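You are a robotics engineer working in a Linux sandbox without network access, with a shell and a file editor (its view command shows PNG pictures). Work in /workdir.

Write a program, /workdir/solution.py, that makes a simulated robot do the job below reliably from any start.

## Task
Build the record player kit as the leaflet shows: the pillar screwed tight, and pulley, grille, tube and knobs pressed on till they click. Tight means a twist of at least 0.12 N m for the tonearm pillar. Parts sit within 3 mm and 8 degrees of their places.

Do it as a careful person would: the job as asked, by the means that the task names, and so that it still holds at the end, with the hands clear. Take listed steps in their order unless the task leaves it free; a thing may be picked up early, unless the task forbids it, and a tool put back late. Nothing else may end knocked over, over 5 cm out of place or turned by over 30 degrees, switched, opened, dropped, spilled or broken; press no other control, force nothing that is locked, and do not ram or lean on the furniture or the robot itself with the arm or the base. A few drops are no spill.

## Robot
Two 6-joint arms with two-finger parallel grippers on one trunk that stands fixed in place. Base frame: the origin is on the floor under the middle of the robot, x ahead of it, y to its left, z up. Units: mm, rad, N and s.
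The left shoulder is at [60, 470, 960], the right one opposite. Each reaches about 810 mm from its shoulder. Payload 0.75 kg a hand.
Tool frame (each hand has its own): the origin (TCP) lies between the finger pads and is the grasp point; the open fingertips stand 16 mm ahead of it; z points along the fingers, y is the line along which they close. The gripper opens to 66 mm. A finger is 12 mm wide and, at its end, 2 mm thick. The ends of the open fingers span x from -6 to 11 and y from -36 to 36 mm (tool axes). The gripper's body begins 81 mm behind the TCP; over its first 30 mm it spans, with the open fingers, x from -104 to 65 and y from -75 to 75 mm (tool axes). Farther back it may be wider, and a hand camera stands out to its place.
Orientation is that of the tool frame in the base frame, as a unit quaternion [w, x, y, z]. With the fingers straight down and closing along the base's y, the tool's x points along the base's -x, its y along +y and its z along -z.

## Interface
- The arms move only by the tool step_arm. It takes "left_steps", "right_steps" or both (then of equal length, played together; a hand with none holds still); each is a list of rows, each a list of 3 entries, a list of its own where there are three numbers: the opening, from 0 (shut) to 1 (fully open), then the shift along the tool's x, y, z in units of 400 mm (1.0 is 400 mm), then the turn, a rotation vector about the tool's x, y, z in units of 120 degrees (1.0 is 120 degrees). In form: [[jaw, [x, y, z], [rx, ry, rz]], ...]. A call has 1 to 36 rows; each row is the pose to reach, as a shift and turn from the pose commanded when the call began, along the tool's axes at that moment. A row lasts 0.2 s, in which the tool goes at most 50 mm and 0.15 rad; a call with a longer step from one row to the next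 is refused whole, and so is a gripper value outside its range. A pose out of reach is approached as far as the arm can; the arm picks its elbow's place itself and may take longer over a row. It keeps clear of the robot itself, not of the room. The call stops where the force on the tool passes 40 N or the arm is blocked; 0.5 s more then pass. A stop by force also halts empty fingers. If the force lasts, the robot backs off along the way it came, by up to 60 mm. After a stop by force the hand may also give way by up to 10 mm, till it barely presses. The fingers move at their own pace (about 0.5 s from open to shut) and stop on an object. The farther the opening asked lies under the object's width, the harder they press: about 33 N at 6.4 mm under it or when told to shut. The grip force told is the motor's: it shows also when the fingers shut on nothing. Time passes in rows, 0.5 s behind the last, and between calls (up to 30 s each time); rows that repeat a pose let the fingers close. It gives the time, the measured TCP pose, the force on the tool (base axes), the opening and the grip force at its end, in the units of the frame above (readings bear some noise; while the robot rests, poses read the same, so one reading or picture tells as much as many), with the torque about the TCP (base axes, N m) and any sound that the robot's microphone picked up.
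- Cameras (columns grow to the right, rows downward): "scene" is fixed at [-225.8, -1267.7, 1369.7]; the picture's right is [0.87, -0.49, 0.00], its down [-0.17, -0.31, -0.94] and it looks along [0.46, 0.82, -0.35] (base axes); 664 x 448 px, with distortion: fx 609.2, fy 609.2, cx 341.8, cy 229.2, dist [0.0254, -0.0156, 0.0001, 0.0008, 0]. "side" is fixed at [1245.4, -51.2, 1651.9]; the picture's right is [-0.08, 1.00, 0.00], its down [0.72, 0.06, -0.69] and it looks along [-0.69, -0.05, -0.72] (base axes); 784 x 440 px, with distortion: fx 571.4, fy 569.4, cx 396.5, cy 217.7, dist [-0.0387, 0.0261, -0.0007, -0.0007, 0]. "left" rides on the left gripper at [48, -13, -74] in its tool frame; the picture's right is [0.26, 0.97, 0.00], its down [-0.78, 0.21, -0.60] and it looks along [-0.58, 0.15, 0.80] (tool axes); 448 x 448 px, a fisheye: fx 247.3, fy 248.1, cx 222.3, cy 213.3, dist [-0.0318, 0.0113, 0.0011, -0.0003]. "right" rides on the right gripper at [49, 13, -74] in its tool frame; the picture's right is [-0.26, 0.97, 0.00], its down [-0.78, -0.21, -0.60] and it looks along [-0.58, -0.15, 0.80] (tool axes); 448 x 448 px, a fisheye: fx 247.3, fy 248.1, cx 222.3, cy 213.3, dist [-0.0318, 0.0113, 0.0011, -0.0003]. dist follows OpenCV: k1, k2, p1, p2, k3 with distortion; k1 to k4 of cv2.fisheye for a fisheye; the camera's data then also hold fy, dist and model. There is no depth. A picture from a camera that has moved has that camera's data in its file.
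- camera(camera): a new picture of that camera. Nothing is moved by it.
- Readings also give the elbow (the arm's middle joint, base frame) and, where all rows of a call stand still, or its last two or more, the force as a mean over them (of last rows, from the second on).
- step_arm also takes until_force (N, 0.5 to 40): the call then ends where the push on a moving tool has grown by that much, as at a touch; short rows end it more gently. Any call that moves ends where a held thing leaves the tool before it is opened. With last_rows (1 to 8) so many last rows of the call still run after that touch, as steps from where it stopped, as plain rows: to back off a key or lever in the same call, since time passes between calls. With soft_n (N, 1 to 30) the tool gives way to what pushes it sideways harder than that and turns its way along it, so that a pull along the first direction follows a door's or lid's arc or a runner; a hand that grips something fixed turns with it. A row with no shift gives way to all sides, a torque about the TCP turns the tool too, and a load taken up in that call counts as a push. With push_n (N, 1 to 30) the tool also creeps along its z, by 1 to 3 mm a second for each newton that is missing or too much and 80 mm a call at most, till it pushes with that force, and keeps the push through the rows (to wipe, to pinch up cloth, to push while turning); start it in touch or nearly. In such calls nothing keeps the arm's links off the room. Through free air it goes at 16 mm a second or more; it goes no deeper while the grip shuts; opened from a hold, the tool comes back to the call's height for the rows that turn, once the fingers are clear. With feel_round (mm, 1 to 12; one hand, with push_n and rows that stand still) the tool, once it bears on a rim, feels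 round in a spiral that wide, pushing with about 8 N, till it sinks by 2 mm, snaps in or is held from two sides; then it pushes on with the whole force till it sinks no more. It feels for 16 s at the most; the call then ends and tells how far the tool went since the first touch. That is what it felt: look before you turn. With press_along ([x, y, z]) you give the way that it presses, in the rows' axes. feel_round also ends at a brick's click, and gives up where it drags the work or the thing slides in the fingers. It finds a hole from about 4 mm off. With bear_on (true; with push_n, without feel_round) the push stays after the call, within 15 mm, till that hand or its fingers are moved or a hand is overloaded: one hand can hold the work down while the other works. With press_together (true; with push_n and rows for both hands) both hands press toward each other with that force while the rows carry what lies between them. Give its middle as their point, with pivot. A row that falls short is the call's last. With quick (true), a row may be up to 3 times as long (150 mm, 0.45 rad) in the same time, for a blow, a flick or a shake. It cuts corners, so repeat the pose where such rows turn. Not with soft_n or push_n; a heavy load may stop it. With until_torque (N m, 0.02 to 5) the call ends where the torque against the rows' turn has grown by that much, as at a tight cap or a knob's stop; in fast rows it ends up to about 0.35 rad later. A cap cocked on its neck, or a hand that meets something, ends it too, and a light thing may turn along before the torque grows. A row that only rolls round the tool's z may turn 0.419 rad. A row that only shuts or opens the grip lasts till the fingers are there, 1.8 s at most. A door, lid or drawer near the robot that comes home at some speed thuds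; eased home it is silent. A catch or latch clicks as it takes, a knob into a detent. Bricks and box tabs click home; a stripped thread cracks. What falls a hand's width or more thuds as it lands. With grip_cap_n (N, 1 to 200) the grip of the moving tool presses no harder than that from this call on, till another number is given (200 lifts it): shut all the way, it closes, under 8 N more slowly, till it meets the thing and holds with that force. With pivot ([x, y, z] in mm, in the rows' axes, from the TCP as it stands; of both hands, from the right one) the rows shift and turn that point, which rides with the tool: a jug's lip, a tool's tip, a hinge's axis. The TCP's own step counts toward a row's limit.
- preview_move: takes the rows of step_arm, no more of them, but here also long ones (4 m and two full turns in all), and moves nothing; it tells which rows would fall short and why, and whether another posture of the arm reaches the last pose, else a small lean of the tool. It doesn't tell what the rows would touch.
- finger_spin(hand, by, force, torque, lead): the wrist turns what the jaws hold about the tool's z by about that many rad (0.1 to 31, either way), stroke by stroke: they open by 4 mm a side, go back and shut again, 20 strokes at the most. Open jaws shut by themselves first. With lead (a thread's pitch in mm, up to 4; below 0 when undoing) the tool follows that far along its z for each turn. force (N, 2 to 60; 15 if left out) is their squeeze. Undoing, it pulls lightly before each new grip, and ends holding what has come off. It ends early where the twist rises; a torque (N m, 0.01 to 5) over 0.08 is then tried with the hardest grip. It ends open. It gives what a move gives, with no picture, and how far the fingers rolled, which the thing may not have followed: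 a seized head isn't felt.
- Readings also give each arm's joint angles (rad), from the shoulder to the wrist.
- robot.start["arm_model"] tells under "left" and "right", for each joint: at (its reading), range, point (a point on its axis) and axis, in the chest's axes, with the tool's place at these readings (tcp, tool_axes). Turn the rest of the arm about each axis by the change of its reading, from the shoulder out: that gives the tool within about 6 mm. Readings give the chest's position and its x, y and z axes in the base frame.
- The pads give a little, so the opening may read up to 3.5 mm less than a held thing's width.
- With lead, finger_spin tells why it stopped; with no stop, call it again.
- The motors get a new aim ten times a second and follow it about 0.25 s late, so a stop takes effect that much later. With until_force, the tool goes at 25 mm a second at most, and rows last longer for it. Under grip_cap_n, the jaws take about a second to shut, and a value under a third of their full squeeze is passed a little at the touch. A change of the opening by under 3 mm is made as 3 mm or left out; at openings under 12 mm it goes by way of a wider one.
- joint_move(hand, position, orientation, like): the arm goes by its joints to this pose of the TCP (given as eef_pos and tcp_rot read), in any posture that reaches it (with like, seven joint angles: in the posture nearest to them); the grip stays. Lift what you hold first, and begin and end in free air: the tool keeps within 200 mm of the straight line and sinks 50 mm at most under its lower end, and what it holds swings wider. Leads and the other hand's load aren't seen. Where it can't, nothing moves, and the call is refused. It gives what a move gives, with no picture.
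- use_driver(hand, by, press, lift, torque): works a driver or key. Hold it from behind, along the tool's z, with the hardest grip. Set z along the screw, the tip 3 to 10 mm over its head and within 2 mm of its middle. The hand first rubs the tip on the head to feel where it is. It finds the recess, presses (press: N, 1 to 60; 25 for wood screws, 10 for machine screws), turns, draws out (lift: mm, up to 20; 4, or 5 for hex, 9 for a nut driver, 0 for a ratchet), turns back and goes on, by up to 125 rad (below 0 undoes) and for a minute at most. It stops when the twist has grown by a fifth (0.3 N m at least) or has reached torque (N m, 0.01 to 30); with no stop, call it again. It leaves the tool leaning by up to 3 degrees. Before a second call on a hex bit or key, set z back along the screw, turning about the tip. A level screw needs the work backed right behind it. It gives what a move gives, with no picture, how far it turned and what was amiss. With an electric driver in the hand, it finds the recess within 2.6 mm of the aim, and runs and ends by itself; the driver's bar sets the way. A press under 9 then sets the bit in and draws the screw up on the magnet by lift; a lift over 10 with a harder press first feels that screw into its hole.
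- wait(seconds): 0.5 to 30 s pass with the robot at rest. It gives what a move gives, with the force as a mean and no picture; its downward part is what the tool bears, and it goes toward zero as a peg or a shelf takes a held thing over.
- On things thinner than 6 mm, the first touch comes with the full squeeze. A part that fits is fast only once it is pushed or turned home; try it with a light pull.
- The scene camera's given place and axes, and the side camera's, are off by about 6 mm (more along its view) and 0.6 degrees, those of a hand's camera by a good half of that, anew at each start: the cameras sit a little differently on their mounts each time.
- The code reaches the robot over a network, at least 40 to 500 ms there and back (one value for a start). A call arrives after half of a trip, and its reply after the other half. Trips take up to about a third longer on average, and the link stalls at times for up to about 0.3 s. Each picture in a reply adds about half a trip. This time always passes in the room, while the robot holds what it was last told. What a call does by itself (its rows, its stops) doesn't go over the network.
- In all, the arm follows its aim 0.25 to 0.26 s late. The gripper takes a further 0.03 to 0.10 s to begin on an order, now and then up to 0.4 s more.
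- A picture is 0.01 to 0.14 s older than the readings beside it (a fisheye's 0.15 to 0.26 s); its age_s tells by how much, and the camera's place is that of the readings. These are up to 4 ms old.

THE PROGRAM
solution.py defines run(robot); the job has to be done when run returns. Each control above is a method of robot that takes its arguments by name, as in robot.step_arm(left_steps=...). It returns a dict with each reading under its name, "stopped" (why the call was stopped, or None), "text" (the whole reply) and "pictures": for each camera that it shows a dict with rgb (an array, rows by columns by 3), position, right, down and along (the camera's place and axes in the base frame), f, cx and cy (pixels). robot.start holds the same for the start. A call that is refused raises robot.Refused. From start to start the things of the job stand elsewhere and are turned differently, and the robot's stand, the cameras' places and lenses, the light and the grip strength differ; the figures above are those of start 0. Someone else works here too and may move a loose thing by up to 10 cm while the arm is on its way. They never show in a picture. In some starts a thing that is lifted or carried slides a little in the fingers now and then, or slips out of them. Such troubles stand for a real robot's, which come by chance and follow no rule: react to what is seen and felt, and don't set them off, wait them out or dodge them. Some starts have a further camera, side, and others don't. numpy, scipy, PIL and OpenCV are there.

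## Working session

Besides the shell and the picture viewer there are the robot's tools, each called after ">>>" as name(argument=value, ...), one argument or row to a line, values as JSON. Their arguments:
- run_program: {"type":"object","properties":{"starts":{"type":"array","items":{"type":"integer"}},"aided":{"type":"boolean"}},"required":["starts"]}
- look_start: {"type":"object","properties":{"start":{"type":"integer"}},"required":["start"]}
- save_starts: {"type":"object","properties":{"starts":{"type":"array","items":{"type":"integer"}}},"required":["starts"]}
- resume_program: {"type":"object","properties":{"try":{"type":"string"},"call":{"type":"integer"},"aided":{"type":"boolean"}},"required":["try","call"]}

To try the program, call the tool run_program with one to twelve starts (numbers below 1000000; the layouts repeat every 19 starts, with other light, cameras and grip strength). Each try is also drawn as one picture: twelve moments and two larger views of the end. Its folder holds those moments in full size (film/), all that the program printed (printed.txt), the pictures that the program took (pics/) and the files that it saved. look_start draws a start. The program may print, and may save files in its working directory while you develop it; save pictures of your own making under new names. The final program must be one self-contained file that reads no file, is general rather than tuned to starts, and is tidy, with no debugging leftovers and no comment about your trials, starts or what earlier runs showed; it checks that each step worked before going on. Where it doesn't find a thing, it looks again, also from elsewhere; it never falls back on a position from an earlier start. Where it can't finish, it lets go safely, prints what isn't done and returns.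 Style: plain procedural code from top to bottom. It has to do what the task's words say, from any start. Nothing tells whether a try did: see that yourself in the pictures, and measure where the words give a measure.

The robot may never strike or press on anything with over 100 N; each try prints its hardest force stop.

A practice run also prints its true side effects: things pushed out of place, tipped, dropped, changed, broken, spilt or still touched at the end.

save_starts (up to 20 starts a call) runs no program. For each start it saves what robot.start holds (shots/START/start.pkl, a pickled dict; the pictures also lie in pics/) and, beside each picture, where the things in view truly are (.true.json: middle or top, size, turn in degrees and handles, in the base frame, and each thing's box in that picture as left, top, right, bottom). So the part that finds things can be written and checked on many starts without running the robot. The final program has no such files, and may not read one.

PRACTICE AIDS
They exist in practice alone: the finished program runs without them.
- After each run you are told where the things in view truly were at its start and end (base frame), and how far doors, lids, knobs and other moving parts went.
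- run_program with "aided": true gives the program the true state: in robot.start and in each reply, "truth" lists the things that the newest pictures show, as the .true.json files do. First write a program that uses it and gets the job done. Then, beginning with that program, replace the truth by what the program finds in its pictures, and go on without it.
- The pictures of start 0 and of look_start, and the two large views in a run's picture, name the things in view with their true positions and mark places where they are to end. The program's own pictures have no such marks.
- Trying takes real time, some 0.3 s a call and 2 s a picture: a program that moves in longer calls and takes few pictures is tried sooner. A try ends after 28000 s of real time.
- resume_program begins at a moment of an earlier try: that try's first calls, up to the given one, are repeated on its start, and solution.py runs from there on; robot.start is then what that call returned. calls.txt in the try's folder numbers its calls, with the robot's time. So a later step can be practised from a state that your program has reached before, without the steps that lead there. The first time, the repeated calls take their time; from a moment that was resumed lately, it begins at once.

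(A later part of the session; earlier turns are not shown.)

```bash
cd /workdir && cat src/10_arm.py src/50_moving.py
```

```text
"""Builds the record player kit in the order of its leaflet.

The hand cameras are calibrated on the plinth, the parts are found by fitting their outlines, and the
plinth is slid into reach. Each part is then picked up, stood upright or handed over where that is
needed, put in its place and checked. Units are mm, rad and N; poses are 4 x 4 matrices.
"""
import contextlib
import itertools
from collections import Counter

import cv2
import numpy as np
from scipy.linalg import block_diag
from scipy.spatial.transform import Rotation

HANDS = ("left", "right")
OTHER = {"left": "right", "right": "left"}
UP = np.array([0.0, 0.0, 1.0])


class Setback(Exception):
    """A step did not work out."""


# ---------------------------------------------------------------- poses

def make_pose(rotation=None, place=(0.0, 0.0, 0.0)):
    """One pose or an array of them, from rotation matrices and places."""
    rotation = np.eye(3) if rotation is None else np.asarray(rotation)
    place = np.asarray(place, float)
    pose = np.zeros(np.broadcast_shapes(rotation.shape[:-2], place.shape[:-1]) + (4, 4))
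    pose[..., :3, :3] = rotation
    pose[..., :3, 3] = place
    pose[..., 3, 3] = 1.0
    return pose


def shift(x, y, z):
    return make_pose(None, np.stack(np.broadcast_arrays(x, y, z), -1))


def offset(pose, vector):
    """The pose shifted along the base's axes."""
    return make_pose(None, vector) @ pose


def turn(axis, angle):
    """Rotation about "x", "y" or "z", for one angle or an array of them."""
    angle = np.asarray(angle, float)
    i, j = {"x": (1, 2), "y": (2, 0), "z": (0, 1)}[axis]
    pose = np.tile(np.eye(4), angle.shape + (1, 1))
    pose[..., i, i] = pose[..., j, j] = np.cos(angle)
    pose[..., j, i] = np.sin(angle)
    pose[..., i, j] = -np.sin(angle)
    return pose


def from_twist(twist):
    """The pose given by a rotation vector and a shift."""
    return make_pose(cv2.Rodrigues(np.array(twist[:3], float))[0], twist[3:6])


def to_twist(pose):
    return np.concatenate([Rotation.from_matrix(pose[..., :3, :3]).as_rotvec(), pose[..., :3, 3]], -1)


def inverse(pose):
    back = np.swapaxes(pose[..., :3, :3], -1, -2)
    return make_pose(back, -(back @ pose[..., :3, 3:])[..., 0])


def transform(pose, points):
    """Points (n, 3) under one pose or an array of them, or one point under one pose."""
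    points = np.asarray(points)
    if points.ndim == 1:
        return pose[..., :3, :3] @ points + pose[..., :3, 3]
    return points @ np.swapaxes(pose[..., :3, :3], -1, -2) + pose[..., None, :3, 3]


def dot(a, b):
    return np.einsum("...i,...i->...", a, b)


def length(vector):
    return np.sqrt(dot(vector, vector))


def unit(vector):
    return vector / (length(vector)[..., None] + 1e-9)


def heading(vector):
    return np.arctan2(vector[..., 1], vector[..., 0])


def tool_pose(place, bearing=0.0, lean=0.0, spin=0.0, roll=0.0):
    """Fingers down, then leaning toward the bearing and spun about their own axis."""
    return (make_pose(None, place) @ turn("z", bearing) @ turn("y", np.pi - np.asarray(lean))
            @ turn("x", roll) @ turn("z", spin))


# ---------------------------------------------------------------- arm model

UPPER_ARM, ELBOW_CROOK, FOREARM, HAND = np.hypot(300, 60), np.arctan2(60, 300), 300.0, 199.6
JOINT_LOW = np.array([-2.0, -0.9, 0.33, -2.3, 0.3, -2.8])
JOINT_HIGH = np.array([2.0, 1.205, 2.7, 2.3, 2.1, 2.8])
JOINT_FRICTION = np.array([4.0, 13.0, 9.0, 2.5, 3.0, 5.0]) / 1000    # rad by which a joint trails its aim
JOINT_SAG = np.array([0.0, 2.8, 3.3, 13.0, 13.0, 60.0]) / 1000        # rad per N m of the arm's own weight
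JOINT_STIFFNESS = np.array([43.0, 265.0, 227.0, 78.0, 37.0, 10.4])    # N m per rad
PINCH = np.array([2.5, 0.0, 10.0])                                    # the middle of the fingertips in the tool's frame
FINGERTIP = np.array([3.4, 0.0, 15.9])                                # and their very end


def arm_frames(joints):
    """The frames of the six joints and of the tool, seen from the shoulder."""
    q = np.moveaxis(np.asarray(joints), -1, 0)
    links = (turn("z", q[0]), turn("y", q[1]), shift(60, 0, 300) @ turn("y", q[2]),
             shift(0, 0, FOREARM) @ turn("z", q[3]), turn("y", q[4]), turn("z", q[5]), shift(0, 0, HAND))
    return list(itertools.accumulate(links, np.matmul))


def solve_joints(pose):
    """The joints that give a tool pose seen from the shoulder; a straight arm where it is too far."""
    wrist = pose[..., :3, 3] - HAND * pose[..., :3, 2]
    bend = np.arccos(np.clip((dot(wrist, wrist) - UPPER_ARM ** 2 - FOREARM ** 2) / (2 * UPPER_ARM * FOREARM), -1, 1))
    rise = (np.arctan2(length(wrist[..., :2]), wrist[..., 2])
            - np.arctan2(FOREARM * np.sin(bend), UPPER_ARM + FOREARM * np.cos(bend)))
    rest = turn("y", -rise - bend) @ turn("z", -heading(wrist)) @ pose
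    return np.stack([heading(wrist), rise - ELBOW_CROOK, bend + ELBOW_CROOK, heading(rest[..., :3, 2]),
                     np.arccos(np.clip(rest[..., 2, 2], -1, 1)), np.arctan2(rest[..., 2, 1], -rest[..., 2, 0])], -1)


def tool_at(arm, joints):
    """Where the tool truly is at these joint readings."""
    return arm["base"] @ arm_frames(joints + arm["offsets"])[-1]


def joints_for(arm, pose):
    """The joint readings at which the tool truly has this pose."""
    return solve_joints(inverse(arm["base"]) @ pose) - arm["offsets"]


def within_limits(joints):
    """Whether the joints are in range, with the hand's housing clear of the forearm."""
    folded = (joints[..., 4] > 1.7) & (np.abs(joints[..., 5]) > 2.2)
    return np.all((joints > JOINT_LOW) & (joints < JOINT_HIGH), -1) & ~folded


def jacobian(joints, point=(0.0, 0.0, 0.0), frame=6):
    """How each joint moves a point that is fixed in one of the arm's frames (3 x 6, mm per rad)."""
    frames = np.array(arm_frames(joints))
    axes = frames[np.arange(6), :3, [2, 1, 1, 2, 1, 2]]
    moves = np.cross(axes, transform(frames[frame], point) - frames[:6, :3, 3])
    return moves.T * (np.arange(6) <= frame)


def sag(arm, joints):
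    """How far the joints must be aimed past their readings to bear the arm's weight and to give its push."""
    weights = ((7.8, (36, 0, 180), 1), (7.4, (0, 0, 150), 2), (8.8, (-5, 0, 80), 5))
    own = sum(weight * jacobian(joints, point, frame)[2] for weight, point, frame in weights)
    return (own * JOINT_SAG + arm["push"] @ jacobian(joints + arm["offsets"], PINCH) / JOINT_STIFFNESS) / 1000


# ---------------------------------------------------------------- motion

JAW_OPEN = 66.0


def read_pose(reply, hand):
    w, x, y, z = reply[hand + "_tcp_rot"]
    return make_pose(Rotation.from_quat([x, y, z, w]).as_matrix(), reply[hand + "_eef_pos"])


def camera_pose(picture):
    axes = np.array([picture["right"], picture["down"], picture["along"]]).T
    return make_pose(Rotation.from_matrix(axes).as_matrix(), picture["position"])


def new_arm(robot, hand):
    """What is known of an arm before it is calibrated."""
    start = robot.start
    shoulder = make_pose(None, np.round(np.add(start["chest position"], start["arm_model"][hand]["point"][1])))
    picture = start["pictures"].get(hand) or robot.camera(camera=hand)["pictures"][hand]
    mount = inverse(read_pose(start, hand)) @ camera_pose(picture)
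    return {"hand": hand, "shoulder": shoulder, "given_mount": mount, "base": shoulder, "mount": mount,
            "offsets": np.zeros(6), "errors": np.zeros(17), "jaw": JAW_OPEN, "push": np.zeros(3),
            "aim": solve_joints(inverse(shoulder) @ read_pose(start, hand)), "way": np.zeros(6), "drift": np.inf,
            "gain": 0.003, "held": None, "parked": True}


def note_readings(cell, reply):
    cell["reply"] = reply
    cell["clicks"] += any(sound in str(reply.get("heard")) for sound in ("snap", "click"))
    for hand in HANDS:
        arm = cell[hand]
        arm["read"] = read_pose(reply, hand)
        arm["joints"] = solve_joints(inverse(arm["shoulder"]) @ arm["read"])
        arm["tool"] = tool_at(arm, arm["joints"])
        arm["width"] = reply[hand + "_gripper_width"]
        arm["load"], arm["twist"] = reply[hand + "_ft_force"][2], reply[hand + "_torque"][2]


def jump(cell, hand, joints):
    """Go to these joints by an absolute move, after which the arm's aim is known exactly. Close to
    the other arm the robot refuses such a move, and then all stays as it is."""
    arm, robot = cell[hand], cell["robot"]
    aim = joints + sag(arm, joints)
    pose = arm["shoulder"] @ arm_frames(aim)[-1]
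    x, y, z, w = Rotation.from_matrix(pose[:3, :3]).as_quat().tolist()
    mirror = np.array([-1, 1, 1, -1, 1, -1]) if hand == "left" else 1
    with contextlib.suppress(robot.Refused):
        reply = robot.joint_move(hand=hand, position=pose[:3, 3].tolist(), orientation=[w, x, y, z],
                                 like=np.insert(aim * mirror, 2, 0.0).tolist())
        arm["aim"], arm["way"], arm["drift"] = aim, np.sign(joints - arm["joints"]), 0
        note_readings(cell, reply)


def short_steps(start, aims):
    """The aims, with more between them where a step is longer than a row may be."""
    steps, ahead = [start], list(aims)[::-1]
    while ahead:
        move = to_twist(inverse(arm_frames(steps[-1])[-1]) @ arm_frames(ahead[-1])[-1])
        if length(move[:3]) < (0.146 if np.abs(np.delete(move, 2)).max() > 1e-9 else 0.41) and length(move[3:]) < 49:
            steps.append(ahead.pop())
        else:
            ahead.append((steps[-1] + ahead[-1]) / 2)
    return np.array(steps[1:])


def play(cell, hand, aims, **options):
    """Aim an arm's joints row by row. Tells whether all rows ran in full. The true aim drifts a little
    from the reckoned one with each call, and by an unknown way when a call is cut short."""
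    arm = cell[hand]
    steps = short_steps(arm["aim"], np.clip(aims, JOINT_LOW - 0.2, JOINT_HIGH + [0.2, 0.01, 0.2, 0.2, 0.08, 0.2]))
    for chunk in np.array_split(steps, -(-len(steps) // 36)):
        moves = to_twist(inverse(arm_frames(arm["aim"])[-1]) @ arm_frames(chunk)[-1])
        rows = [[float(np.clip(arm["jaw"] / JAW_OPEN, 0, 1)), (move[3:] / 400).tolist(), (move[:3] / np.radians(120)).tolist()]
                for move in moves.round(8)]
        note_readings(cell, cell["robot"].step_arm(**{hand + "_steps": rows}, **options))
        cut_short = bool(cell["reply"]["stopped"] or options) or "out of reach" in cell["reply"]["text"]
        arm["aim"], arm["drift"] = (arm["joints"], np.inf) if cut_short else (chunk[-1], arm["drift"] + 1)
        check_hold(cell, hand)
        if cut_short:
            return False
    return True


def check_hold(cell, hand):
    """Make sure that the fingers still stand as far apart as the part in them is wide."""
    arm = cell[hand]
    if arm["held"]:
        cell["last seen"][arm["held"]] = arm["tool"][:3, 3]
        if not -4.5 < arm["width"] - arm["grip"] < 3 or "left the tool" in str(cell["reply"]["stopped"]):
            raise Setback(f"the {arm['held']} is not held as it should be")


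def aims_along(arm, path, afresh=False):
    """The aims that lead the joints along a path in spite of their sag and friction. Unless they start afresh,
    they keep whatever lead the aim has on the joints beyond these two."""
    aims, last = [], arm["joints"]
    lead = 0 if afresh else arm["aim"] - last - sag(arm, last) - JOINT_FRICTION * arm["way"]
    for joints in path:
        arm["way"] = np.clip(arm["way"] + (joints - last) / 0.0004, -1, 1)
        aims.append(joints + lead + sag(arm, joints) + JOINT_FRICTION * arm["way"])
        last = joints
    return aims


def paced(path, pace):
    """Rows along a finely given path of joints, up to pace mm long, that start and end gently."""
    poses = arm_frames(path)[-1]
    moves = to_twist(inverse(poses[:-1]) @ poses[1:])
    clock = np.r_[0, np.cumsum(np.maximum(length(moves[:, :3]) / 0.135, length(moves[:, 3:]) / pace) + 1e-9)]
    rows = np.arange(1, int(clock[-1]) + 4)
    speeds = np.minimum(np.minimum(rows / 2, (rows[::-1] / 3) ** 2), 1)
    return np.transpose([np.interp(np.cumsum(speeds) / speeds.sum() * clock[-1], clock, joint) for joint in path.T])


def straight_path(arm, goal, count=21):
    """Joints along the straight way from where the tool is to a goal."""
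    twist = to_twist(inverse(arm["tool"]) @ goal)
    return joints_for(arm, np.array([arm["tool"] @ from_twist(twist * share) for share in np.linspace(0, 1, count)]))


def glide(cell, hand, goal, pace=20, afresh=False):
    """Lead the tool straight to a pose. Tells whether nothing stopped it."""
    arm = cell[hand]
    return play(cell, hand, aims_along(arm, paced(straight_path(arm, goal), pace), afresh))


def steer(cell, hand, goal, point, axis, pace, force):
    """Edge a point of the tool along an axis to its goal, a step at a time, once the wrist has brought it in line.
    It gives up where the tool bears down with some force or falls behind. Gives how far the point still has to go."""
    arm, ease, across = cell[hand], np.array([0, 0, 0.02, 1, 1, 0]), np.eye(3) - np.outer(axis, axis)
    miss = transform(goal, point) - transform(arm["tool"], point)
    due, free_loads, lining_up = miss @ axis, [max(arm["load"], 2)], 6
    while 0.6 < miss @ axis < due + 12 - 10 * axis[2] and arm["load"] < np.median(free_loads) + force:
        lining_up = (lining_up - 1) * (length(across @ miss) > 3)
        before, stride = miss @ axis, np.clip(miss @ axis, 1.5, pace) * (lining_up <= 0)
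        moves = across @ jacobian(arm["joints"] + arm["offsets"], point)
        sideways = 0.45 * ease * (np.linalg.solve(moves * ease @ moves.T + 200 * np.eye(3), across @ miss) @ moves)
        onward = joints_for(arm, offset(arm["tool"], stride * axis)) - arm["joints"]
        due -= stride if play(cell, hand, [arm["aim"] + onward + np.clip(sideways, -0.01, 0.01)]) else np.inf
        miss = transform(goal, point) - transform(arm["tool"], point)
        if before - miss @ axis > 0.6 * stride:
            free_loads.append(arm["load"])
    return miss @ axis


def park_joints(arm):
    side = np.sign(arm["shoulder"][1, 3])
    return joints_for(arm, tool_pose([350, 520 * side, 1000], 0.17 * side))


# ---------------------------------------------------------------- moving and looking

OVERHEAD = TABLE + 105    # no loose thing stands as high as this


def clearance(solids, tools, points, enough):
    """How near the points of each tool pose come to the solids, up to a distance that is enough."""
    cloud = transform(tools, points).reshape(-1, 3)
    least = np.full(len(cloud), float(enough))
    extents = dot(np.abs(solids["frame"][:, :3, :3]), solids["half"][:, None]) + enough
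    lows, highs = solids["frame"][:, :3, 3] - extents, solids["frame"][:, :3, 3] + extents
    x, y, z = cloud.T.copy()
    for index in np.flatnonzero(np.all((lows < cloud.max(0, initial=-1e9)) & (highs > cloud.min(0, initial=1e9)), 1)):
        low, high = lows[index], highs[index]
        close = np.flatnonzero((z < high[2]) & (x > low[0]) & (x < high[0]) & (y > low[1]) & (y < high[1]))
        least[close] = np.minimum(least[close], gaps(solids[index:index + 1], cloud[close])[0])
    return least.reshape(len(tools), len(points)).min(1)


def carried_points(arm):
    """Points of the hand and of the part in it."""
    held = [transform(arm["held pose"], shape_of(arm["held"])["hull"][::skip] * [share, share, 1])
            for skip, share in ((1, 1), (3, 0.7), (4, 0.4), (9, 0.15)) if arm["held"]]
    return np.vstack([hand_points(max(arm["jaw"], arm["width"])), *held])


def swing(cell, hand, joints):
    """Go through free air to these joints, in an arch that is high enough."""
    arm = cell[hand]
    share = np.linspace(0, 1, 41)[:, None]
    rise = np.clip(np.sin(np.pi * share) * 1.4, 0, 1)
    onward = (1 - np.cos(np.pi * np.clip(1.3 * share - 0.15, 0, 1))) / 2
    points, solids = carried_points(arm), obstacles(cell)
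    for lift in (0, 0.05, 0.1, 0.16, 0.24, 0.35):
        path = arm["joints"] + onward * (joints - arm["joints"]) + rise * lift * np.array([0, -1, 0, 0, 0.6, 0])
        tools = tool_at(arm, path)
        room = np.minimum(clearance(solids, tools, points, 30), transform(tools, points)[..., 2].min(1) - TABLE - 30)
        if np.all(room >= np.minimum(np.where(share[:, 0] < 0.5, room[0], room[-1]) - 2 + 25 * rise[:, 0] ** 2, 25)):
            break
    play(cell, hand, aims_along(arm, paced(path, 30 if arm["held"] else 45), afresh=True))
    if arm["drift"] > 6:
        jump(cell, hand, joints)
    if length((tool_at(arm, joints) - arm["tool"])[:3, 3]) > 60:
        raise Setback(f"the {hand} arm was held up on its way")


def park(cell, hand):
    if not cell[hand]["parked"]:
        swing(cell, hand, park_joints(cell[hand]))
    cell[hand]["parked"] = True


def travel(cell, hand, joints):
    """Go to these joints, with the other arm out of the way."""
    park(cell, OTHER[hand])
    cell[hand]["parked"] = False
    swing(cell, hand, joints)


def hold_still(cell, hand, rows, **options):
    play(cell, hand, [cell[hand]["aim"]] * rows, **options)


def look(cell, hand):
    """A new view from a hand's camera, taken once the arm is at rest."""
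    arm = cell[hand]
    for _ in range(4):
        before = arm["read"]
        hold_still(cell, hand, 1)
        if length(arm["read"][:3, 3] - before[:3, 3]) < 1:
            break
    return make_view(arm, cell["robot"].camera(camera=hand)["pictures"][hand])


def viewpoints(cell, hand, places, distances):
    """Joints from which the camera may look at some places, the lines of sight, and which of these are free."""
    arm, count = cell[hand], 2500
    draw = cell["dice"].uniform
    tools = tool_pose(np.zeros(3), draw(-np.pi, np.pi, count), draw(0, 0.85, count), draw(-np.pi, np.pi, count))
    target = arm["mount"][:3, 3] + draw(*distances, (count, 1)) * [-0.25, 0, 0.97]
    tools[:, :3, 3] = cell["dice"].choice(places, count) - dot(tools[:, :3, :3], target[:, None])
    joints, points = joints_for(arm, tools), hand_points(JAW_OPEN)
    good = within_limits(joints) & (joints[:, 2] > 0.5) & (transform(tools, points)[..., 2].min(1) > OVERHEAD)
    good[good] = clearance(obstacles(cell), tools[good], points, 30) > 25
    cameras = tools[good] @ arm["mount"]
    pixels = lens(arm["open view"], transform(inverse(cameras), places))
    return joints[good], cameras[:, None, :3, 3] - places, sample(cv2.erode(arm["open view"]["free"], np.ones((41, 41)), borderValue=0), pixels)


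def visit(cell, hand, stations):
    """Look from each of these sets of joints, the nearest first, with the fingers open."""
    arm, stations = cell[hand], list(stations)
    arm["jaw"] = JAW_OPEN
    while stations:
        travel(cell, hand, stations.pop(np.argmin([length((joints - arm["joints"]) * [2, 2, 1, 1, 1, 1]) for joints in stations])))
        yield look(cell, hand)


def look_over(cell, hand, places, count, sides=ring_round(2 * UP, 1)):
    """Views that together show these places closely and from these sides."""
    joints, sights, free = viewpoints(cell, hand, places, (150, 300))
    solids, centre = obstacles(cell), places.mean(0, keepdims=True)
    screened = hidden(solids[gaps(solids, centre)[:, 0] > 2], centre + sights.mean(1), centre.repeat(len(joints), 0))
    worth = np.maximum(unit(sights) @ unit(sides).T, 0) ** 8 * (free * (200 / length(sights)) ** 2 / (1 + screened[:, None]))[..., None]
    chosen = []
    for _ in range(min(count, len(joints))):
        way = length(joints[:, None] - np.vstack([cell[hand]["joints"], joints[chosen]])).min(1)
        gain = (np.sqrt(worth + worth[chosen].sum(0)) - np.sqrt(worth[chosen].sum(0))).sum((1, 2))
        chosen.append((gain / (10 + way)).argmax())
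    return list(visit(cell, hand, joints[chosen]))


def calibrate(cell, hand):
    """Find the plinth, look at it in very different postures, and solve for the arm's errors."""
    arm = cell[hand]
    side = np.sign(arm["shoulder"][1, 3])
    for x, y, spin in ((480, 110, 0.0), (430, 50, 0.6), (510, 200, -0.6), (380, 160, 0.0)):
        arm["open view"] = next(visit(cell, hand, [joints_for(arm, tool_pose([x, y * side, 1040], -0.7 * side, 0.35, spin))]))
        if learn_from(cell, arm["open view"]):
            break
    else:
        raise Setback("the plinth doesn't show")
    joints = viewpoints(cell, hand, transform(cell["poses"]["plinth"], 40 * level(np.arange(6.0))), (200, 320))[0]
    joints, chosen = joints[np.abs(joints[:, 5]) < 2], [arm["joints"]]
    for _ in range(6):
        chosen.append(joints[length((joints[:, None] - np.array(chosen)) * [2, 1, 1, 1, 2, 0.6]).min(1).argmax()])
    for view in visit(cell, hand, chosen[1:]):
        learn_from(cell, view)
    steady = np.median([view["rgb"] for view in cell["views"] if view["hand"] == hand], 0)
    fingers = dict(view, rgb=steady, pose=HERE, free=np.ones_like(view["free"]))
    arm["fingertips"] = refine([fingers], fingertip_shape(), inverse(arm["mount"]), stiffness(0.004, 3), reaches=(10, 6, 3, 2, 1.5))[0]
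    solve_calibration(cell)


def nearest_hand(cell, place):
    return min(HANDS, key=lambda hand: length(place - cell[hand]["shoulder"][:3, 3]))


def active_hand(cell, place):
    """The hand that is at work, or else the one nearer to a place."""
    return next((hand for hand in HANDS if not cell[hand]["parked"]), nearest_hand(cell, place))


def reachable_field(cell, hand):
    """Places all over the part of the table that a hand can work on."""
    places = FIELD[::8, ::8].reshape(-1, 3)
    return places[length(places - cell[hand]["shoulder"][:3, 3]) < 790]


def survey(cell):
    """Calibrate both arms, look over the table, and find everything on it."""
    poses = cell["poses"]
    for hand, side in zip(HANDS, (1, -1)):
        calibrate(cell, hand)
        places, tray = reachable_field(cell, hand), hand + " tray"
        places = places[(places[:, 0] > 320) & (gaps(obstacles(cell, ("left tray",)), places).min(0) > 0)]
        for view in look_over(cell, hand, places, 5):
            learn_from(cell, view)
        poses[tray] = find_furniture(cell, tray, cell["views"], (550, poses["plinth"][1, 3] + 310 * side, TABLE + TRAY_HEIGHT))
        poses["leaflet"] = find_furniture(cell, "leaflet", cell["views"], (730, poses["plinth"][1, 3], TABLE))
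        for view in look_over(cell, hand, places[gaps(placed(SHAPES[tray]["solids"], poses[tray]), places)[0] < 70], 9):
            learn_from(cell, view)
    for name in ("left tray", "right tray", "leaflet"):
        poses[name] = find_furniture(cell, name, cell["views"], poses[name][:3, 3])
    for least, name in itertools.product((1.5 * LIKELY, LIKELY), SEARCH_ORDER):
        if name not in poses:
            spot(cell, name, cell["views"], least)
    cell["views"].clear()


def examine(cell, name, pose):
    """Look closely at what seems to be a part, and at the hub and the pillar broadside. Gives its score and pose."""
    place = middle(name, pose)
    sides = ring_round(0 * UP, 1) @ pose[:3, :3].T if name in PINS else ring_round(1.2 * UP, 1)
    views = look_over(cell, nearest_hand(cell, place), ring_round(place, radius_of(name)), 4, sides)
    if not views:
        return 0.0, pose
    poses = [pose, find_at(cell, name, views, place)[1]]
    return polish(cell, name, views, best_of(cell, name, views, [pose for pose in poses if pose is not None])[1])


def spot(cell, name, views, least):
    """Note where some views show a part, if they do so with some least score."""
    best, found = least, None
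    for score, pose in candidates(cell, name, views)[:3]:
        if best < CLEAR and (found is None or score > best / 2):
            score, pose = examine(cell, name, pose) if score < CLEAR or name in PINS else (score, pose)
            best, found = (score, pose) if score > best else (best, found)
    if found is not None:
        if name in KNOBS:
            found = right_way_round(name, views, found, obstacles(cell))
        hull = transform(found, shape_of(name)["hull"])
        found = offset(found, np.clip((floor_at(cell, hull) - hull[:, 2]).max(), 0, 1.5) * UP)
        cell["poses"][name] = flipped(name, found) if name in EVEN_ENDED and found[2, 2] < 0 else found
```

```bash
cd /workdir && cat src/70_handling.py
```

```text
# ---------------------------------------------------------------- keeping track of the work

def assembly(cell, without=None):
    """The shape of the plinth with the parts on it."""
    return join(SHAPES["plinth"], *[moved(shape_of(name), place) for name, place in cell["fitted"].items() if name != without])


def forget(cell, name):
    """Drop what is known of a part and of those that sit on it."""
    if name in cell["poses"]:
        cell["last seen"][name] = middle(name, cell["poses"].pop(name))
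    cell["fitted"].pop(name, None)
    cell["done"].discard(name)
    for other in [other for other in cell["fitted"] if KIT[other]["parent"] == name]:
        forget(cell, other)


def set_plinth(cell, pose):
    plinth = on_table(*pose[:2, 3], heading(pose[:3, 0]))
    cell["poses"].update({name: plinth @ place for name, place in cell["fitted"].items()}, plinth=plinth)


def held_solids(arm):
    return placed(shape_of(arm["held"])["solids"], arm["tool"] @ arm["held pose"]) if arm["held"] else NO_SOLIDS


def track_plinth(cell, view):
    """The pose in which a view shows the plinth, which may have been moved, or None if it doesn't show it."""
    shape, blockers = assembly(cell), np.concatenate([held_solids(cell[view["hand"]]), SHAPES["robot"]["solids"]])
    best, seen = LIKELY, None
    for guess in plinth_guesses(cell, view):
        pose = refine([view], shape, guess, stiffness([0.004, 0.004, 0.05], [10, 10, 2]), blockers, (14, 8, 5, 3, 2, 1.5))[0]
        score = agreement([view], shape, pose, blockers)
        if score > best:
            best, seen = 1.15 * score, pose
        if score > SURE:
            break
    if seen is not None:
        set_plinth(cell, seen)
    return seen


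def locate_plinth(cell, hand):
    """Look for the plinth, from elsewhere if it doesn't show from where the hand is."""
    view = look(cell, hand)
    for _ in range(4):
        if track_plinth(cell, view) is not None:
            return
        view = look_over(cell, hand, ring_round(cell["poses"]["plinth"][:3, 3], 150), 1, level(cell["dice"].uniform(0, 7, 1)) + 2 * UP)[0]
    raise Setback("the plinth doesn't show")


def approach(cell, hand, tool):
    """Go to a place above a tool pose on the plinth and look. Gives that pose as this hand must take it."""
    arm, hold = cell[hand], inverse(cell["poses"]["plinth"]) @ tool
    arm["jaw"] = JAW_OPEN
    travel(cell, hand, joints_for(arm, offset(tool, STANDOFF * UP)))
    plinth = track_plinth(cell, look(cell, hand))
    if plinth is None or length((plinth @ hold - tool)[:3, 3]) > 15:
        raise Setback("the plinth is not where it was")
    return plinth @ hold


# ---------------------------------------------------------------- sliding the plinth

PLINTH_DRAG = 11.0


def slide_plinth(cell, stands):
    """Draw the empty plinth through these poses by a web beside one of its holes."""
    hand, hold, width, stands = plan_slide(cell, stands)
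    arm, poses = cell[hand], cell["poses"]
    tool = approach(cell, hand, poses["plinth"] @ hold)
    grasp(cell, hand, tool, "plinth", width, WEB_SPAN)
    hold = inverse(poses["plinth"]) @ arm["tool"]
    for start, end in zip(stands, stands[1:]):
        push = PLINTH_DRAG * unit(end[:3, 3] - start[:3, 3]) + 2 * UP
        if length(push - arm["push"]) > 2:
            set_push(cell, hand, push)
        if arm["width"] < width - 8 or not glide(cell, hand, end @ hold, 15):
            break
        set_plinth(cell, arm["tool"] @ inverse(hold))
    set_push(cell, hand, 0 * UP)
    set_jaw(cell, hand, arm["width"] + SPARE + 4)
    back_off(cell, hand, 70)
    locate_plinth(cell, hand)


# ---------------------------------------------------------------- handling parts

CLOSE_UP = (12, 8, 5, 3, 2)    # how far from their expected places the edges of a near part are sought, in pixels
CHAMFER = 0.6                  # how far off the outline of a near part may seem for the light on its chamfers


def set_jaw(cell, hand, opening):
    cell[hand]["jaw"] = opening
    hold_still(cell, hand, 2)


def set_push(cell, hand, push):
    """Let the tool push with this force from where it is."""
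    arm = cell[hand]
    arm["push"], arm["way"] = push, np.zeros(6)
    return play(cell, hand, np.linspace(arm["aim"], arm["joints"] + sag(arm, arm["joints"]), 3)[1:])


def grasp(cell, hand, tool, name, width, span, run_up=24):
    """Bring the tool to a pose along its fingers, and shut them on a thing that is from width to span wide."""
    arm = cell[hand]
    arm["jaw"] = span + SPARE
    glide(cell, hand, tool @ shift(0, 0, -run_up), afresh=True)
    steer(cell, hand, tool, PINCH, tool[:3, 2], 5, 4.5)
    set_jaw(cell, hand, 0)
    if not width - 4.5 < arm["width"] < span + 5.5:
        let_go(cell, hand)
        raise Setback(f"the fingers missed the {name}")


def back_off(cell, hand, distance):
    arm = cell[hand]
    glide(cell, hand, arm["tool"] @ shift(0, 0, -distance), 15)
    if np.isinf(arm["drift"]):
        jump(cell, hand, arm["joints"])


def pick_up(cell, name, plan):
    """Look closely at a part and take it as planned."""
    hand, shape, expected = plan["hand"], shape_of(name), cell["poses"][name]
    arm = cell[hand]
    if np.isinf(plan["cost"]):
        (forget if name in cell["fitted"] else rake)(cell, name)
        raise Setback(f"the {name} couldn't be taken as it lay")
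    arm["jaw"] = JAW_OPEN
    travel(cell, hand, joints_for(arm, plan["tool"] @ shift(0, 0, -STANDOFF)))
    view = look(cell, hand)
    others = near(obstacles(cell, (name, *TRAYS)), middle(name, expected), 120)
    seen = refine([view], shape, expected, gliding(name, expected, 0.008, 1.5), others, CLOSE_UP, CHAMFER)[0]
    threaded = name == "counterweight" and name in cell["fitted"] and seat_error(cell, name)[0] < 6
    forget(cell, name)
    if agreement([view], shape, seen, others) < EXPECTED / (1 + min(cell["searches"][name], 2)):
        raise Setback(f"the {name} is not where it was")
    hull = transform(inverse(plan["hold"]), shape["hull"]) - FINGERTIP
    run_up = min(12 - hull[np.abs(hull[:, 0]) < 20, 2].min(initial=-12), STANDOFF - 5)
    grasp(cell, hand, seen @ inverse(expected) @ plan["tool"], name, plan["width"], plan["span"], run_up)
    arm["held"], arm["held pose"], arm["grip"] = name, inverse(plan["hold"]), plan["width"]
    cell["searches"][name] = cell["pressed"][name] = 0
    if threaded:
        glide(cell, hand, offset(arm["tool"], 32 * seat_of(cell, name)[:3, 2]), 6)
    glide(cell, hand, offset(arm["tool"], (35 + radius_of(name) / 2) * UP), 12, afresh=True)
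    if name == "platter":    # it swings square to the fingers
        sight_held(cell, look(cell, hand))


def rake(cell, name):
    """Draw a part toward a free place, with the shut fingers hooked over it as far as they reach."""
    pose, nail = cell["poses"][name], np.array([8.5, 0, FINGERTIP[2]])
    centre, hull = middle(name, pose), transform(pose, shape_of(name)["hull"])
    hand = nearest_hand(cell, centre)
    arm, way = cell[hand], (free_place(cell, (hand,), name) - centre) * [1, 1, 0]
    bearing, height = heading(centre - arm["shoulder"][:3, 3]), hull[:, 2].max() - centre[2]
    forget(cell, name)
    behind, leans = np.reshape(np.meshgrid(np.arange(0, ((centre - hull) @ unit(way)).max() + 7, 1.5), np.arange(0, 1.1, 0.02)), (2, -1))
    tools = tool_pose(centre + (height - 3) * UP - np.outer(behind, unit(way)), bearing, leans) @ shift(*-nail)
    good = within_limits(joints_for(arm, tools) + [0, 0, 0, 0, 0.12, 0]) & (clearance(obstacles(cell), tools, hand_points(0), 3) > 0)
    if not good.any() or length(way) < 60:
        return
    best = np.where(good, behind - 10 * leans, -np.inf).argmax()
    arm["jaw"] = cell["searches"][name] = 0
    travel(cell, hand, joints_for(arm, offset(tools[best], STANDOFF * UP)))
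    glide(cell, hand, offset(tools[best], 15 * UP), afresh=True)
    steer(cell, hand, offset(tools[best], -height * UP), nail, -UP, 3, 3)
    glide(cell, hand, tool_pose(transform(arm["tool"], nail) + 50 * unit(way), bearing, 0.8 * leans[best]) @ shift(*-nail), 5)
    glide(cell, hand, offset(arm["tool"], STANDOFF * UP), afresh=True)


def let_go(cell, hand):
    arm = cell[hand]
    arm["held"], arm["jaw"] = None, arm["width"] + SPARE + 1
    hold_still(cell, hand, 2)
    back_off(cell, hand, STANDOFF)


def sight_held(cell, view):
    """Correct where the held part lies in the hand, in which it may have slipped. The tilt of a short part shows only from its side."""
    arm = cell[view["hand"]]
    shape, pose = shape_of(arm["held"]), arm["held pose"]
    pinch = shift(*-PINCH) @ pose
    lever = np.kron(np.eye(2), pinch[:3, :3])
    lever[3:, :3] = np.cross(pinch[:3, 3], pinch[:3, :3].T).T
    broadside = length(np.cross(unit(arm["mount"][:3, 3] - PINCH), pose[:3, 2]))
    swing = 0.01 + 0.1 * broadside ** 4 + 0.03 * (radius_of(arm["held"]) > 28)
    trust = lever.T @ stiffness([0.004, swing, 0.004], [1.5, 0.4, 1.5]) @ lever
    slips = [HERE, *turn("y", [-0.5, -0.22, 0.22, 0.5]), *shift([-5, 5, 0, 0], 0, [0, 0, -5, 5])]
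    fits = [refine([view], shape, view["tool"] @ shift(*PINCH) @ slip @ pinch, trust, NO_SOLIDS, CLOSE_UP, CHAMFER)[0] for slip in slips]
    scores = [agreement([view], shape, fit) + 0.12 * (slip is HERE) for fit, slip in zip(fits, slips)]
    arm["held pose"] = inverse(view["tool"]) @ fits[np.argmax(scores)]


def put_down(cell, hand, pose):
    """Lay the held part on the table."""
    arm = cell[hand]
    name = arm["held"]
    travel(cell, hand, joints_for(arm, offset(pose @ inverse(arm["held pose"]), 40 * UP)))
    sight_held(cell, look(cell, hand))
    tool = pose @ inverse(arm["held pose"])
    glide(cell, hand, offset(tool, 20 * UP), 14, afresh=True)
    steer(cell, hand, offset(tool, -4 * UP), PINCH, -UP, 3.5, 2.5)
    let_go(cell, hand)
    cell["poses"][name] = pose


def put_aside(cell, hand):
    """Lay the held part on a free patch of the table, at rest if its hold allows that. It has to be looked for then."""
    arm = cell[hand]
    name, arm["grip"] = arm["held"], arm["width"]
    resting = (staging_poses(cell, (hand,), name)[:, None] @ spins_of(name)).reshape(-1, 4, 4)
    as_held = set_down(name, turn("z", spaced(-np.pi, np.pi, 0.3)) @ arm["tool"] @ arm["held pose"], free_place(cell, (hand,), name), TABLE)
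    poses = np.vstack([as_held, resting])
    costs = awkwardness(cell, hand, offset(poses @ inverse(arm["held pose"]), 3 * UP), np.array([arm["grip"]]), ())
    costs[:len(as_held)] += 3
    put_down(cell, hand, poses[costs.argmin()])
    forget(cell, name)


def peek(cell, hand, tool, spot):
    """Look at a spot on the plinth past the fingers and the held part, from as near to a tool pose as may be,
    and from elsewhere if the plinth doesn't show. Gives the view and the plinth's pose in it."""
    arm, tried = cell[hand], []
    trial = dict(arm["open view"], joints=arm["joints"], width=arm["width"])
    place_view(arm, trial)
    held = held_solids(arm)
    tools = offset(tool, (np.arange(0, 250, 12)[:, None, None] * level(np.arange(16) * np.pi / 8)).reshape(-1, 3))
    for station in [*tools[within_limits(joints_for(arm, tools)) & (clearance(obstacles(cell), tools, carried_points(arm), 12) > 10)], tool]:
        points = transform(trial["tool"] @ inverse(station), ring_round(spot, 14))
        in_view = sample(trial["free"], project(trial, points)).all() and not hidden(held, trial["pose"][:3, 3], points).any()
        if (in_view or station is tool) and len(tried) < 3 and all(length((station - other)[:3, 3]) > 70 for other in tried):
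            tried.append(station)
            travel(cell, hand, joints_for(arm, station))
            view = look(cell, hand)
            plinth = track_plinth(cell, view)
            if plinth is not None:
                return view, plinth
    raise Setback("the plinth doesn't show")


# ---------------------------------------------------------------- fitting parts

SWINGING = {"tonearm", "counterweight", "cartridge"}
SNUG = 0.17     # N m as read: a little more than the wrist's own friction
TIGHT = 0.26    # that friction and the twist that is asked for


def lead_in(cell, hand, goal, axis):
    """Edge the held part toward its goal, and feel round for the way in where it bears on a rim. Tells whether it went in."""
    arm, kit = cell[hand], KIT[cell[hand]["held"]]
    depth, point, tool = kit["depth"], arm["held pose"][:3, 3], goal @ inverse(arm["held pose"])
    short = depth - 5.5 + steer(cell, hand, offset(tool, (5.5 - depth) * axis), point, axis, 1.8, 2.5)
    print("entry", transform(arm["tool"], point) - goal[:3, 3] + depth * axis, cell["reply"][hand + "_ft_force"])
    sunk = 0.0
    if short > depth - 4.8:
        hold_still(cell, hand, 2, push_n=4, feel_round=4, press_along=(axis @ arm["read"][:3, :3]).tolist())
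        jump(cell, hand, arm["joints"])
        miss = goal[:3, 3] - transform(arm["tool"], point)
        sunk = short - miss @ axis
        print("felt", transform(arm["tool"], point) - goal[:3, 3] + depth * axis, cell["reply"][hand + "_ft_force"])
        if short - sunk > depth - (4 if sunk < 2 else 1.5) or length(np.cross(miss, axis)) > 8:
            return False
    beyond = 0 if kit["parent"] == "tonearm" else 3
    short = steer(cell, hand, offset(arm["tool"], (short - sunk + beyond) * axis), point, axis, 3.5, 5) - beyond
    print("left", transform(arm["tool"], point) - goal[:3, 3], cell["reply"][hand + "_ft_force"])
    return axis[2] < -0.5 or short < 6


def pressing_costs(cell, hand, name, opening, beside=0.0):
    """Tool poses that set the fingertips on top of a part, at its middle or beside it, and their costs."""
    body = placed(shape_of(name)["solids"], cell["poses"][name])[-1 if name == "tube" else 0]
    spot = body["frame"][:3, 3] + body["frame"][:3, 2] * np.sign(body["frame"][2, 2]) * body["half"][2] + beside
    bearings, leans, spins = np.reshape(np.meshgrid(spaced(0, 2 * np.pi, 0.3), np.arange(0, 0.9, 0.12), np.arange(4) * np.pi / 2), (3, -1))
    tools = tool_pose(spot, bearings, leans, spins) @ shift(*-FINGERTIP)
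    return tools, (awkwardness(cell, hand, tools, np.array([opening]), (name,)) + joints_for(cell[hand], tools)[:, 1] + 3 * leans ** 2
                   + opening * np.abs(tools[:, 2, 1]) / 2 + 3 * np.abs(tools[:, :2, 0] @ body["frame"][:2, 2]))


def touch(cell, hand, tool, opening):
    """Lower the fingertips onto a part on the plinth."""
    tool = approach(cell, hand, tool)
    set_jaw(cell, hand, opening)
    glide(cell, hand, offset(tool, 15 * UP), afresh=True)
    steer(cell, hand, offset(tool, -10 * UP), FINGERTIP, -UP, 3.5, 4)


def hold_down(cell, hand, tool):
    """Let the other hand bear on the tonearm's hub, so that this one can press at a tool pose without tipping the tonearm."""
    helper = OTHER[hand]
    tools, costs = pressing_costs(cell, helper, "tonearm", 0)
    busy = np.concatenate([placed(SHAPES["hand"]["solids"], offset(tool, rise * UP)) for rise in (0, 50)])
    touch(cell, helper, tools[(costs + (50 - clearance(busy, tools, hand_points(JAW_OPEN), 50)) ** 2 / 300).argmin()], 0)
    set_push(cell, helper, -20 * UP)
    cell["poses"]["hand"], cell[helper]["parked"] = cell[helper]["tool"], True


def ease_off(cell):
    """Lift each hand that presses on something."""
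    cell["poses"].pop("hand", None)
    for hand in sorted(HANDS, key=lambda hand: cell[hand]["parked"]):
        arm = cell[hand]
        if arm["push"].any():
            set_push(cell, hand, 0 * UP)
            set_jaw(cell, hand, 1.5 * arm["width"])
            glide(cell, hand, offset(arm["tool"], STANDOFF * UP), 15)
            arm["parked"] = False


def press(cell, name):
    """Press with the fingertips on a part that stands in its seat, harder and harder till it clicks or the force
    is at its limit. A bush that stays cocked is pressed at one side after another."""
    tries = cell["pressed"][name]
    beside = 8 * level(2.1 * tries) * (name == "bush" and 2 < tries < 6)
    opening = 0 if KIT[name]["click"] or beside.any() else min(1.1 * shape_of(name)["solids"]["half"][0, 0], 24)
    hands = [hand for hand in HANDS if not cell[hand]["push"].any()]
    tools, costs = map(np.array, zip(*[pressing_costs(cell, hand, name, opening, beside) for hand in hands]))
    side, best = np.unravel_index(costs.argmin(), costs.shape)
    hand, arm, tool = hands[side], cell[hands[side]], tools[side, best]
    if name == "cartridge" and len(hands) == 2:
        hold_down(cell, hand, tool)
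    clicks, lowest = cell["clicks"], transform(tool, FINGERTIP)[2] - seat_error(cell, name)[1] - 6
    if name == "tube":    # its top is round, so it is pushed by its sides
        tool, lowest = approach(cell, hand, offset(tool, -24 * UP)), lowest - 32
        grasp(cell, hand, tool, name, 20, 20, 34)
    else:
        touch(cell, hand, tool, opening)
    force, start = 8, transform(arm["tool"], FINGERTIP)
    for _ in range(14 if KIT[name]["click"] or name == "bush" else 7):
        force += 4 * (arm["load"] < 31)
        going, tip = set_push(cell, hand, -force * UP), transform(arm["tool"], FINGERTIP)
        if not going or cell["clicks"] > clicks or tip[2] < lowest or length((tip - start)[:2]) > 9:
            break
    print("pressed", force, transform(arm["tool"], FINGERTIP) - transform(tool, FINGERTIP), cell["reply"][hand + "_ft_force"])
    cell["fast"][name] |= cell["clicks"] > clicks
    cell["failed"].append(tool)
    ease_off(cell)


def slide_home(cell, name):
    """Take a part that is threaded on a level rod, and slide it the rest of the way."""
    plan, inward = plan_pick(cell, name), -seat_of(cell, name)[:3, 2]
    hand = plan["hand"]
    if np.isinf(plan["cost"]):
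        raise Setback(f"the {name} is out of reach")
    grasp(cell, hand, approach(cell, hand, plan["tool"]), name, plan["width"], plan["span"])
    steer(cell, hand, offset(cell[hand]["tool"], (seat_error(cell, name)[1] + 1) * inward), PINCH, inward, 2, 5)
    let_go(cell, hand)


def roll(cell, hand, angle):
    """Turn the tool about its fingers. Gives the twist that it then meets."""
    arm = cell[hand]
    play(cell, hand, np.linspace(arm["aim"], arm["aim"] + angle * np.eye(6)[5], int(abs(angle) / 0.4) + 2)[1:])
    return arm["twist"]


def screw_tight(cell, name):
    """Take a part that stands in its threaded hole from straight above, and turn it stroke by stroke till it
    has resisted twice. A stroke slows down where the twist rises, and ends before slipping fingers can wander."""
    grip, width = KIT[name]["grips"][0]
    tool = tool_pose((seat_of(cell, name) @ grip)[:3, 3] + 3 * UP)
    hand = nearest_hand(cell, tool[:3, 3])
    arm, resisted = cell[hand], 0
    tool = approach(cell, hand, tool @ turn("z", -2.6 - joints_for(arm, tool)[5]))
    for _ in range(7):
        grasp(cell, hand, tool, name, width, width, 34)
        start, twists = transform(arm["tool"], PINCH * UP), [0]
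        while resisted < 2 and arm["joints"][5] < 2.1 and len(twists) < 20 and length(transform(arm["tool"], PINCH * UP) - start) < 4:
            twists.append(roll(cell, hand, 0.06 if max(twists[-3:]) > SNUG else 0.4))
            resisted += twists[-1] > TIGHT
        print(twists, to_twist(inverse(tool) @ arm["tool"])[3:], transform(arm["tool"], PINCH * UP) - start)
        if resisted >= 2:
            break
        set_jaw(cell, hand, width + 2 * SPARE)
        roll(cell, hand, -2.8 - arm["joints"][5])
    cell["fast"][name] = resisted >= 2
    let_go(cell, hand)


def set_fitted(cell, name, place):
    """Note a part's pose on the plinth. What sits on the tonearm swings with it."""
    for other in cell["fitted"]:
        if KIT[other]["parent"] == name == "tonearm":
            cell["fitted"][other] = place @ inverse(cell["fitted"][name]) @ cell["fitted"][other]
    cell["fitted"][name] = place
    set_plinth(cell, cell["poses"]["plinth"])


def sight_seat(cell, view, plinth):
    """Where a view shows the held part's seat, given where it shows the plinth. The tonearm swings, so it is fitted anew."""
    arm = cell[view["hand"]]
    kit = KIT[arm["held"]]
    parent = plinth @ cell["fitted"].get(kit["parent"], HERE)
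    if kit["parent"] == "tonearm":
        parent = refine([view], SHAPES["tonearm"], parent, stiffness([0.002, 0.01, 0.04], [1, 1, 0.2]), held_solids(arm), CLOSE_UP)[0]
        set_fitted(cell, "tonearm", inverse(plinth) @ parent)
    return parent @ kit["seat"]


def put_in(cell, hand, pose):
    """Lead the held part into its seat, trying round it if need be, and let go."""
    arm = cell[hand]
    name, clicks = arm["held"], cell["clicks"]
    kit, seat = KIT[name], seat_of(cell, name)
    spin = inverse(seat) @ pose
    far, close = shift(0, 0, kit["depth"] + np.array([28, 11])) @ spin
    view, plinth = peek(cell, hand, seat @ far @ inverse(arm["held pose"]), seat[:3, 3])
    if length((seat_of(cell, name) - seat)[:3, 3]) > 15:
        raise Setback("the plinth is not where it was")
    sight_held(cell, view)
    if name in KNOBS and bore_shown([view], view["tool"] @ flipped(name, arm["held pose"]), NO_SOLIDS) > 0.05:
        raise Setback(f"the {name} is upside down")
    seat = sight_seat(cell, view, plinth)
    travel(cell, hand, joints_for(arm, seat @ far @ inverse(arm["held pose"])))
    for attempt in range(2 if name in SWINGING else 4):
        glide(cell, hand, seat @ close @ inverse(arm["held pose"]), 14, afresh=True)
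        view = look(cell, hand)
        sight_held(cell, view)
        plinth = refine([view], assembly(cell), plinth, stiffness(0.002, 0.6), held_solids(arm))[0]
        seat = sight_seat(cell, view, plinth)
        if lead_in(cell, hand, seat @ shift(*1.2 * np.sqrt(attempt) * level(2.4 * attempt)) @ spin, -seat[:3, 2]):
            cell["fast"][name] = cell["clicks"] > clicks
            let_go(cell, hand)
            set_plinth(cell, plinth)
            set_fitted(cell, name, inverse(plinth) @ seat @ turn("z", heading(spin[:3, 0])))
            return
        glide(cell, hand, seat @ far @ inverse(arm["held pose"]), 14, afresh=True)
    raise Setback(f"the {name} doesn't go in")


def inspect(cell, name):
    """Look at a part on the plinth from several sides and note its pose, or forget it if the part isn't there."""
    shape, poses, views = shape_of(name), cell["poses"], []
    centre = middle(name, poses[name])
    for view in look_over(cell, active_hand(cell, centre), ring_round(centre, radius_of(name)), 3, ring_round(UP, 1)):
        plinth = track_plinth(cell, view)
        if plinth is not None:
            views.append(dict(view, pose=inverse(plinth) @ view["pose"]))
    if not views:
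        raise Setback("the plinth is not where it was")
    others, outward = assembly(cell, name)["solids"], (inverse(poses["plinth"]) @ seat_of(cell, name))[:3, 2]
    place = offset(cell["fitted"][name], -seat_error(cell, name)[1] * outward)
    guesses = [offset(place, proud * outward) for proud in np.arange(0, KIT[name]["depth"] + 3, 4)]
    if name == "tonearm":
        guesses.append(max(place @ turn("z", spaced(0, 2 * np.pi, 0.02)), key=lambda swung: agreement(views, shape, swung, others)))
    fits = [refine(views, shape, guess, stiffness(0.04, 2), others, slack=0.3)[0] for guess in guesses]
    scores = [agreement(views, shape, fit, others) for fit in fits]
    set_fitted(cell, name, fits[np.argmax(scores)])
    cell["unchecked"].discard(name)
    if max(scores) < EXPECTED:
        forget(cell, name)


def seat_error(cell, name):
    """How far a part lies beside its seat and stands out of it, and how much it leans."""
    pose = inverse(seat_of(cell, name)) @ cell["poses"][name]
    miss = middle(name, pose) - middle(name, HERE)
    return length(miss[:2]), miss[2], np.arccos(min(abs(pose[2, 2]) if KIT[name]["reversible"] else pose[2, 2], 1))
```

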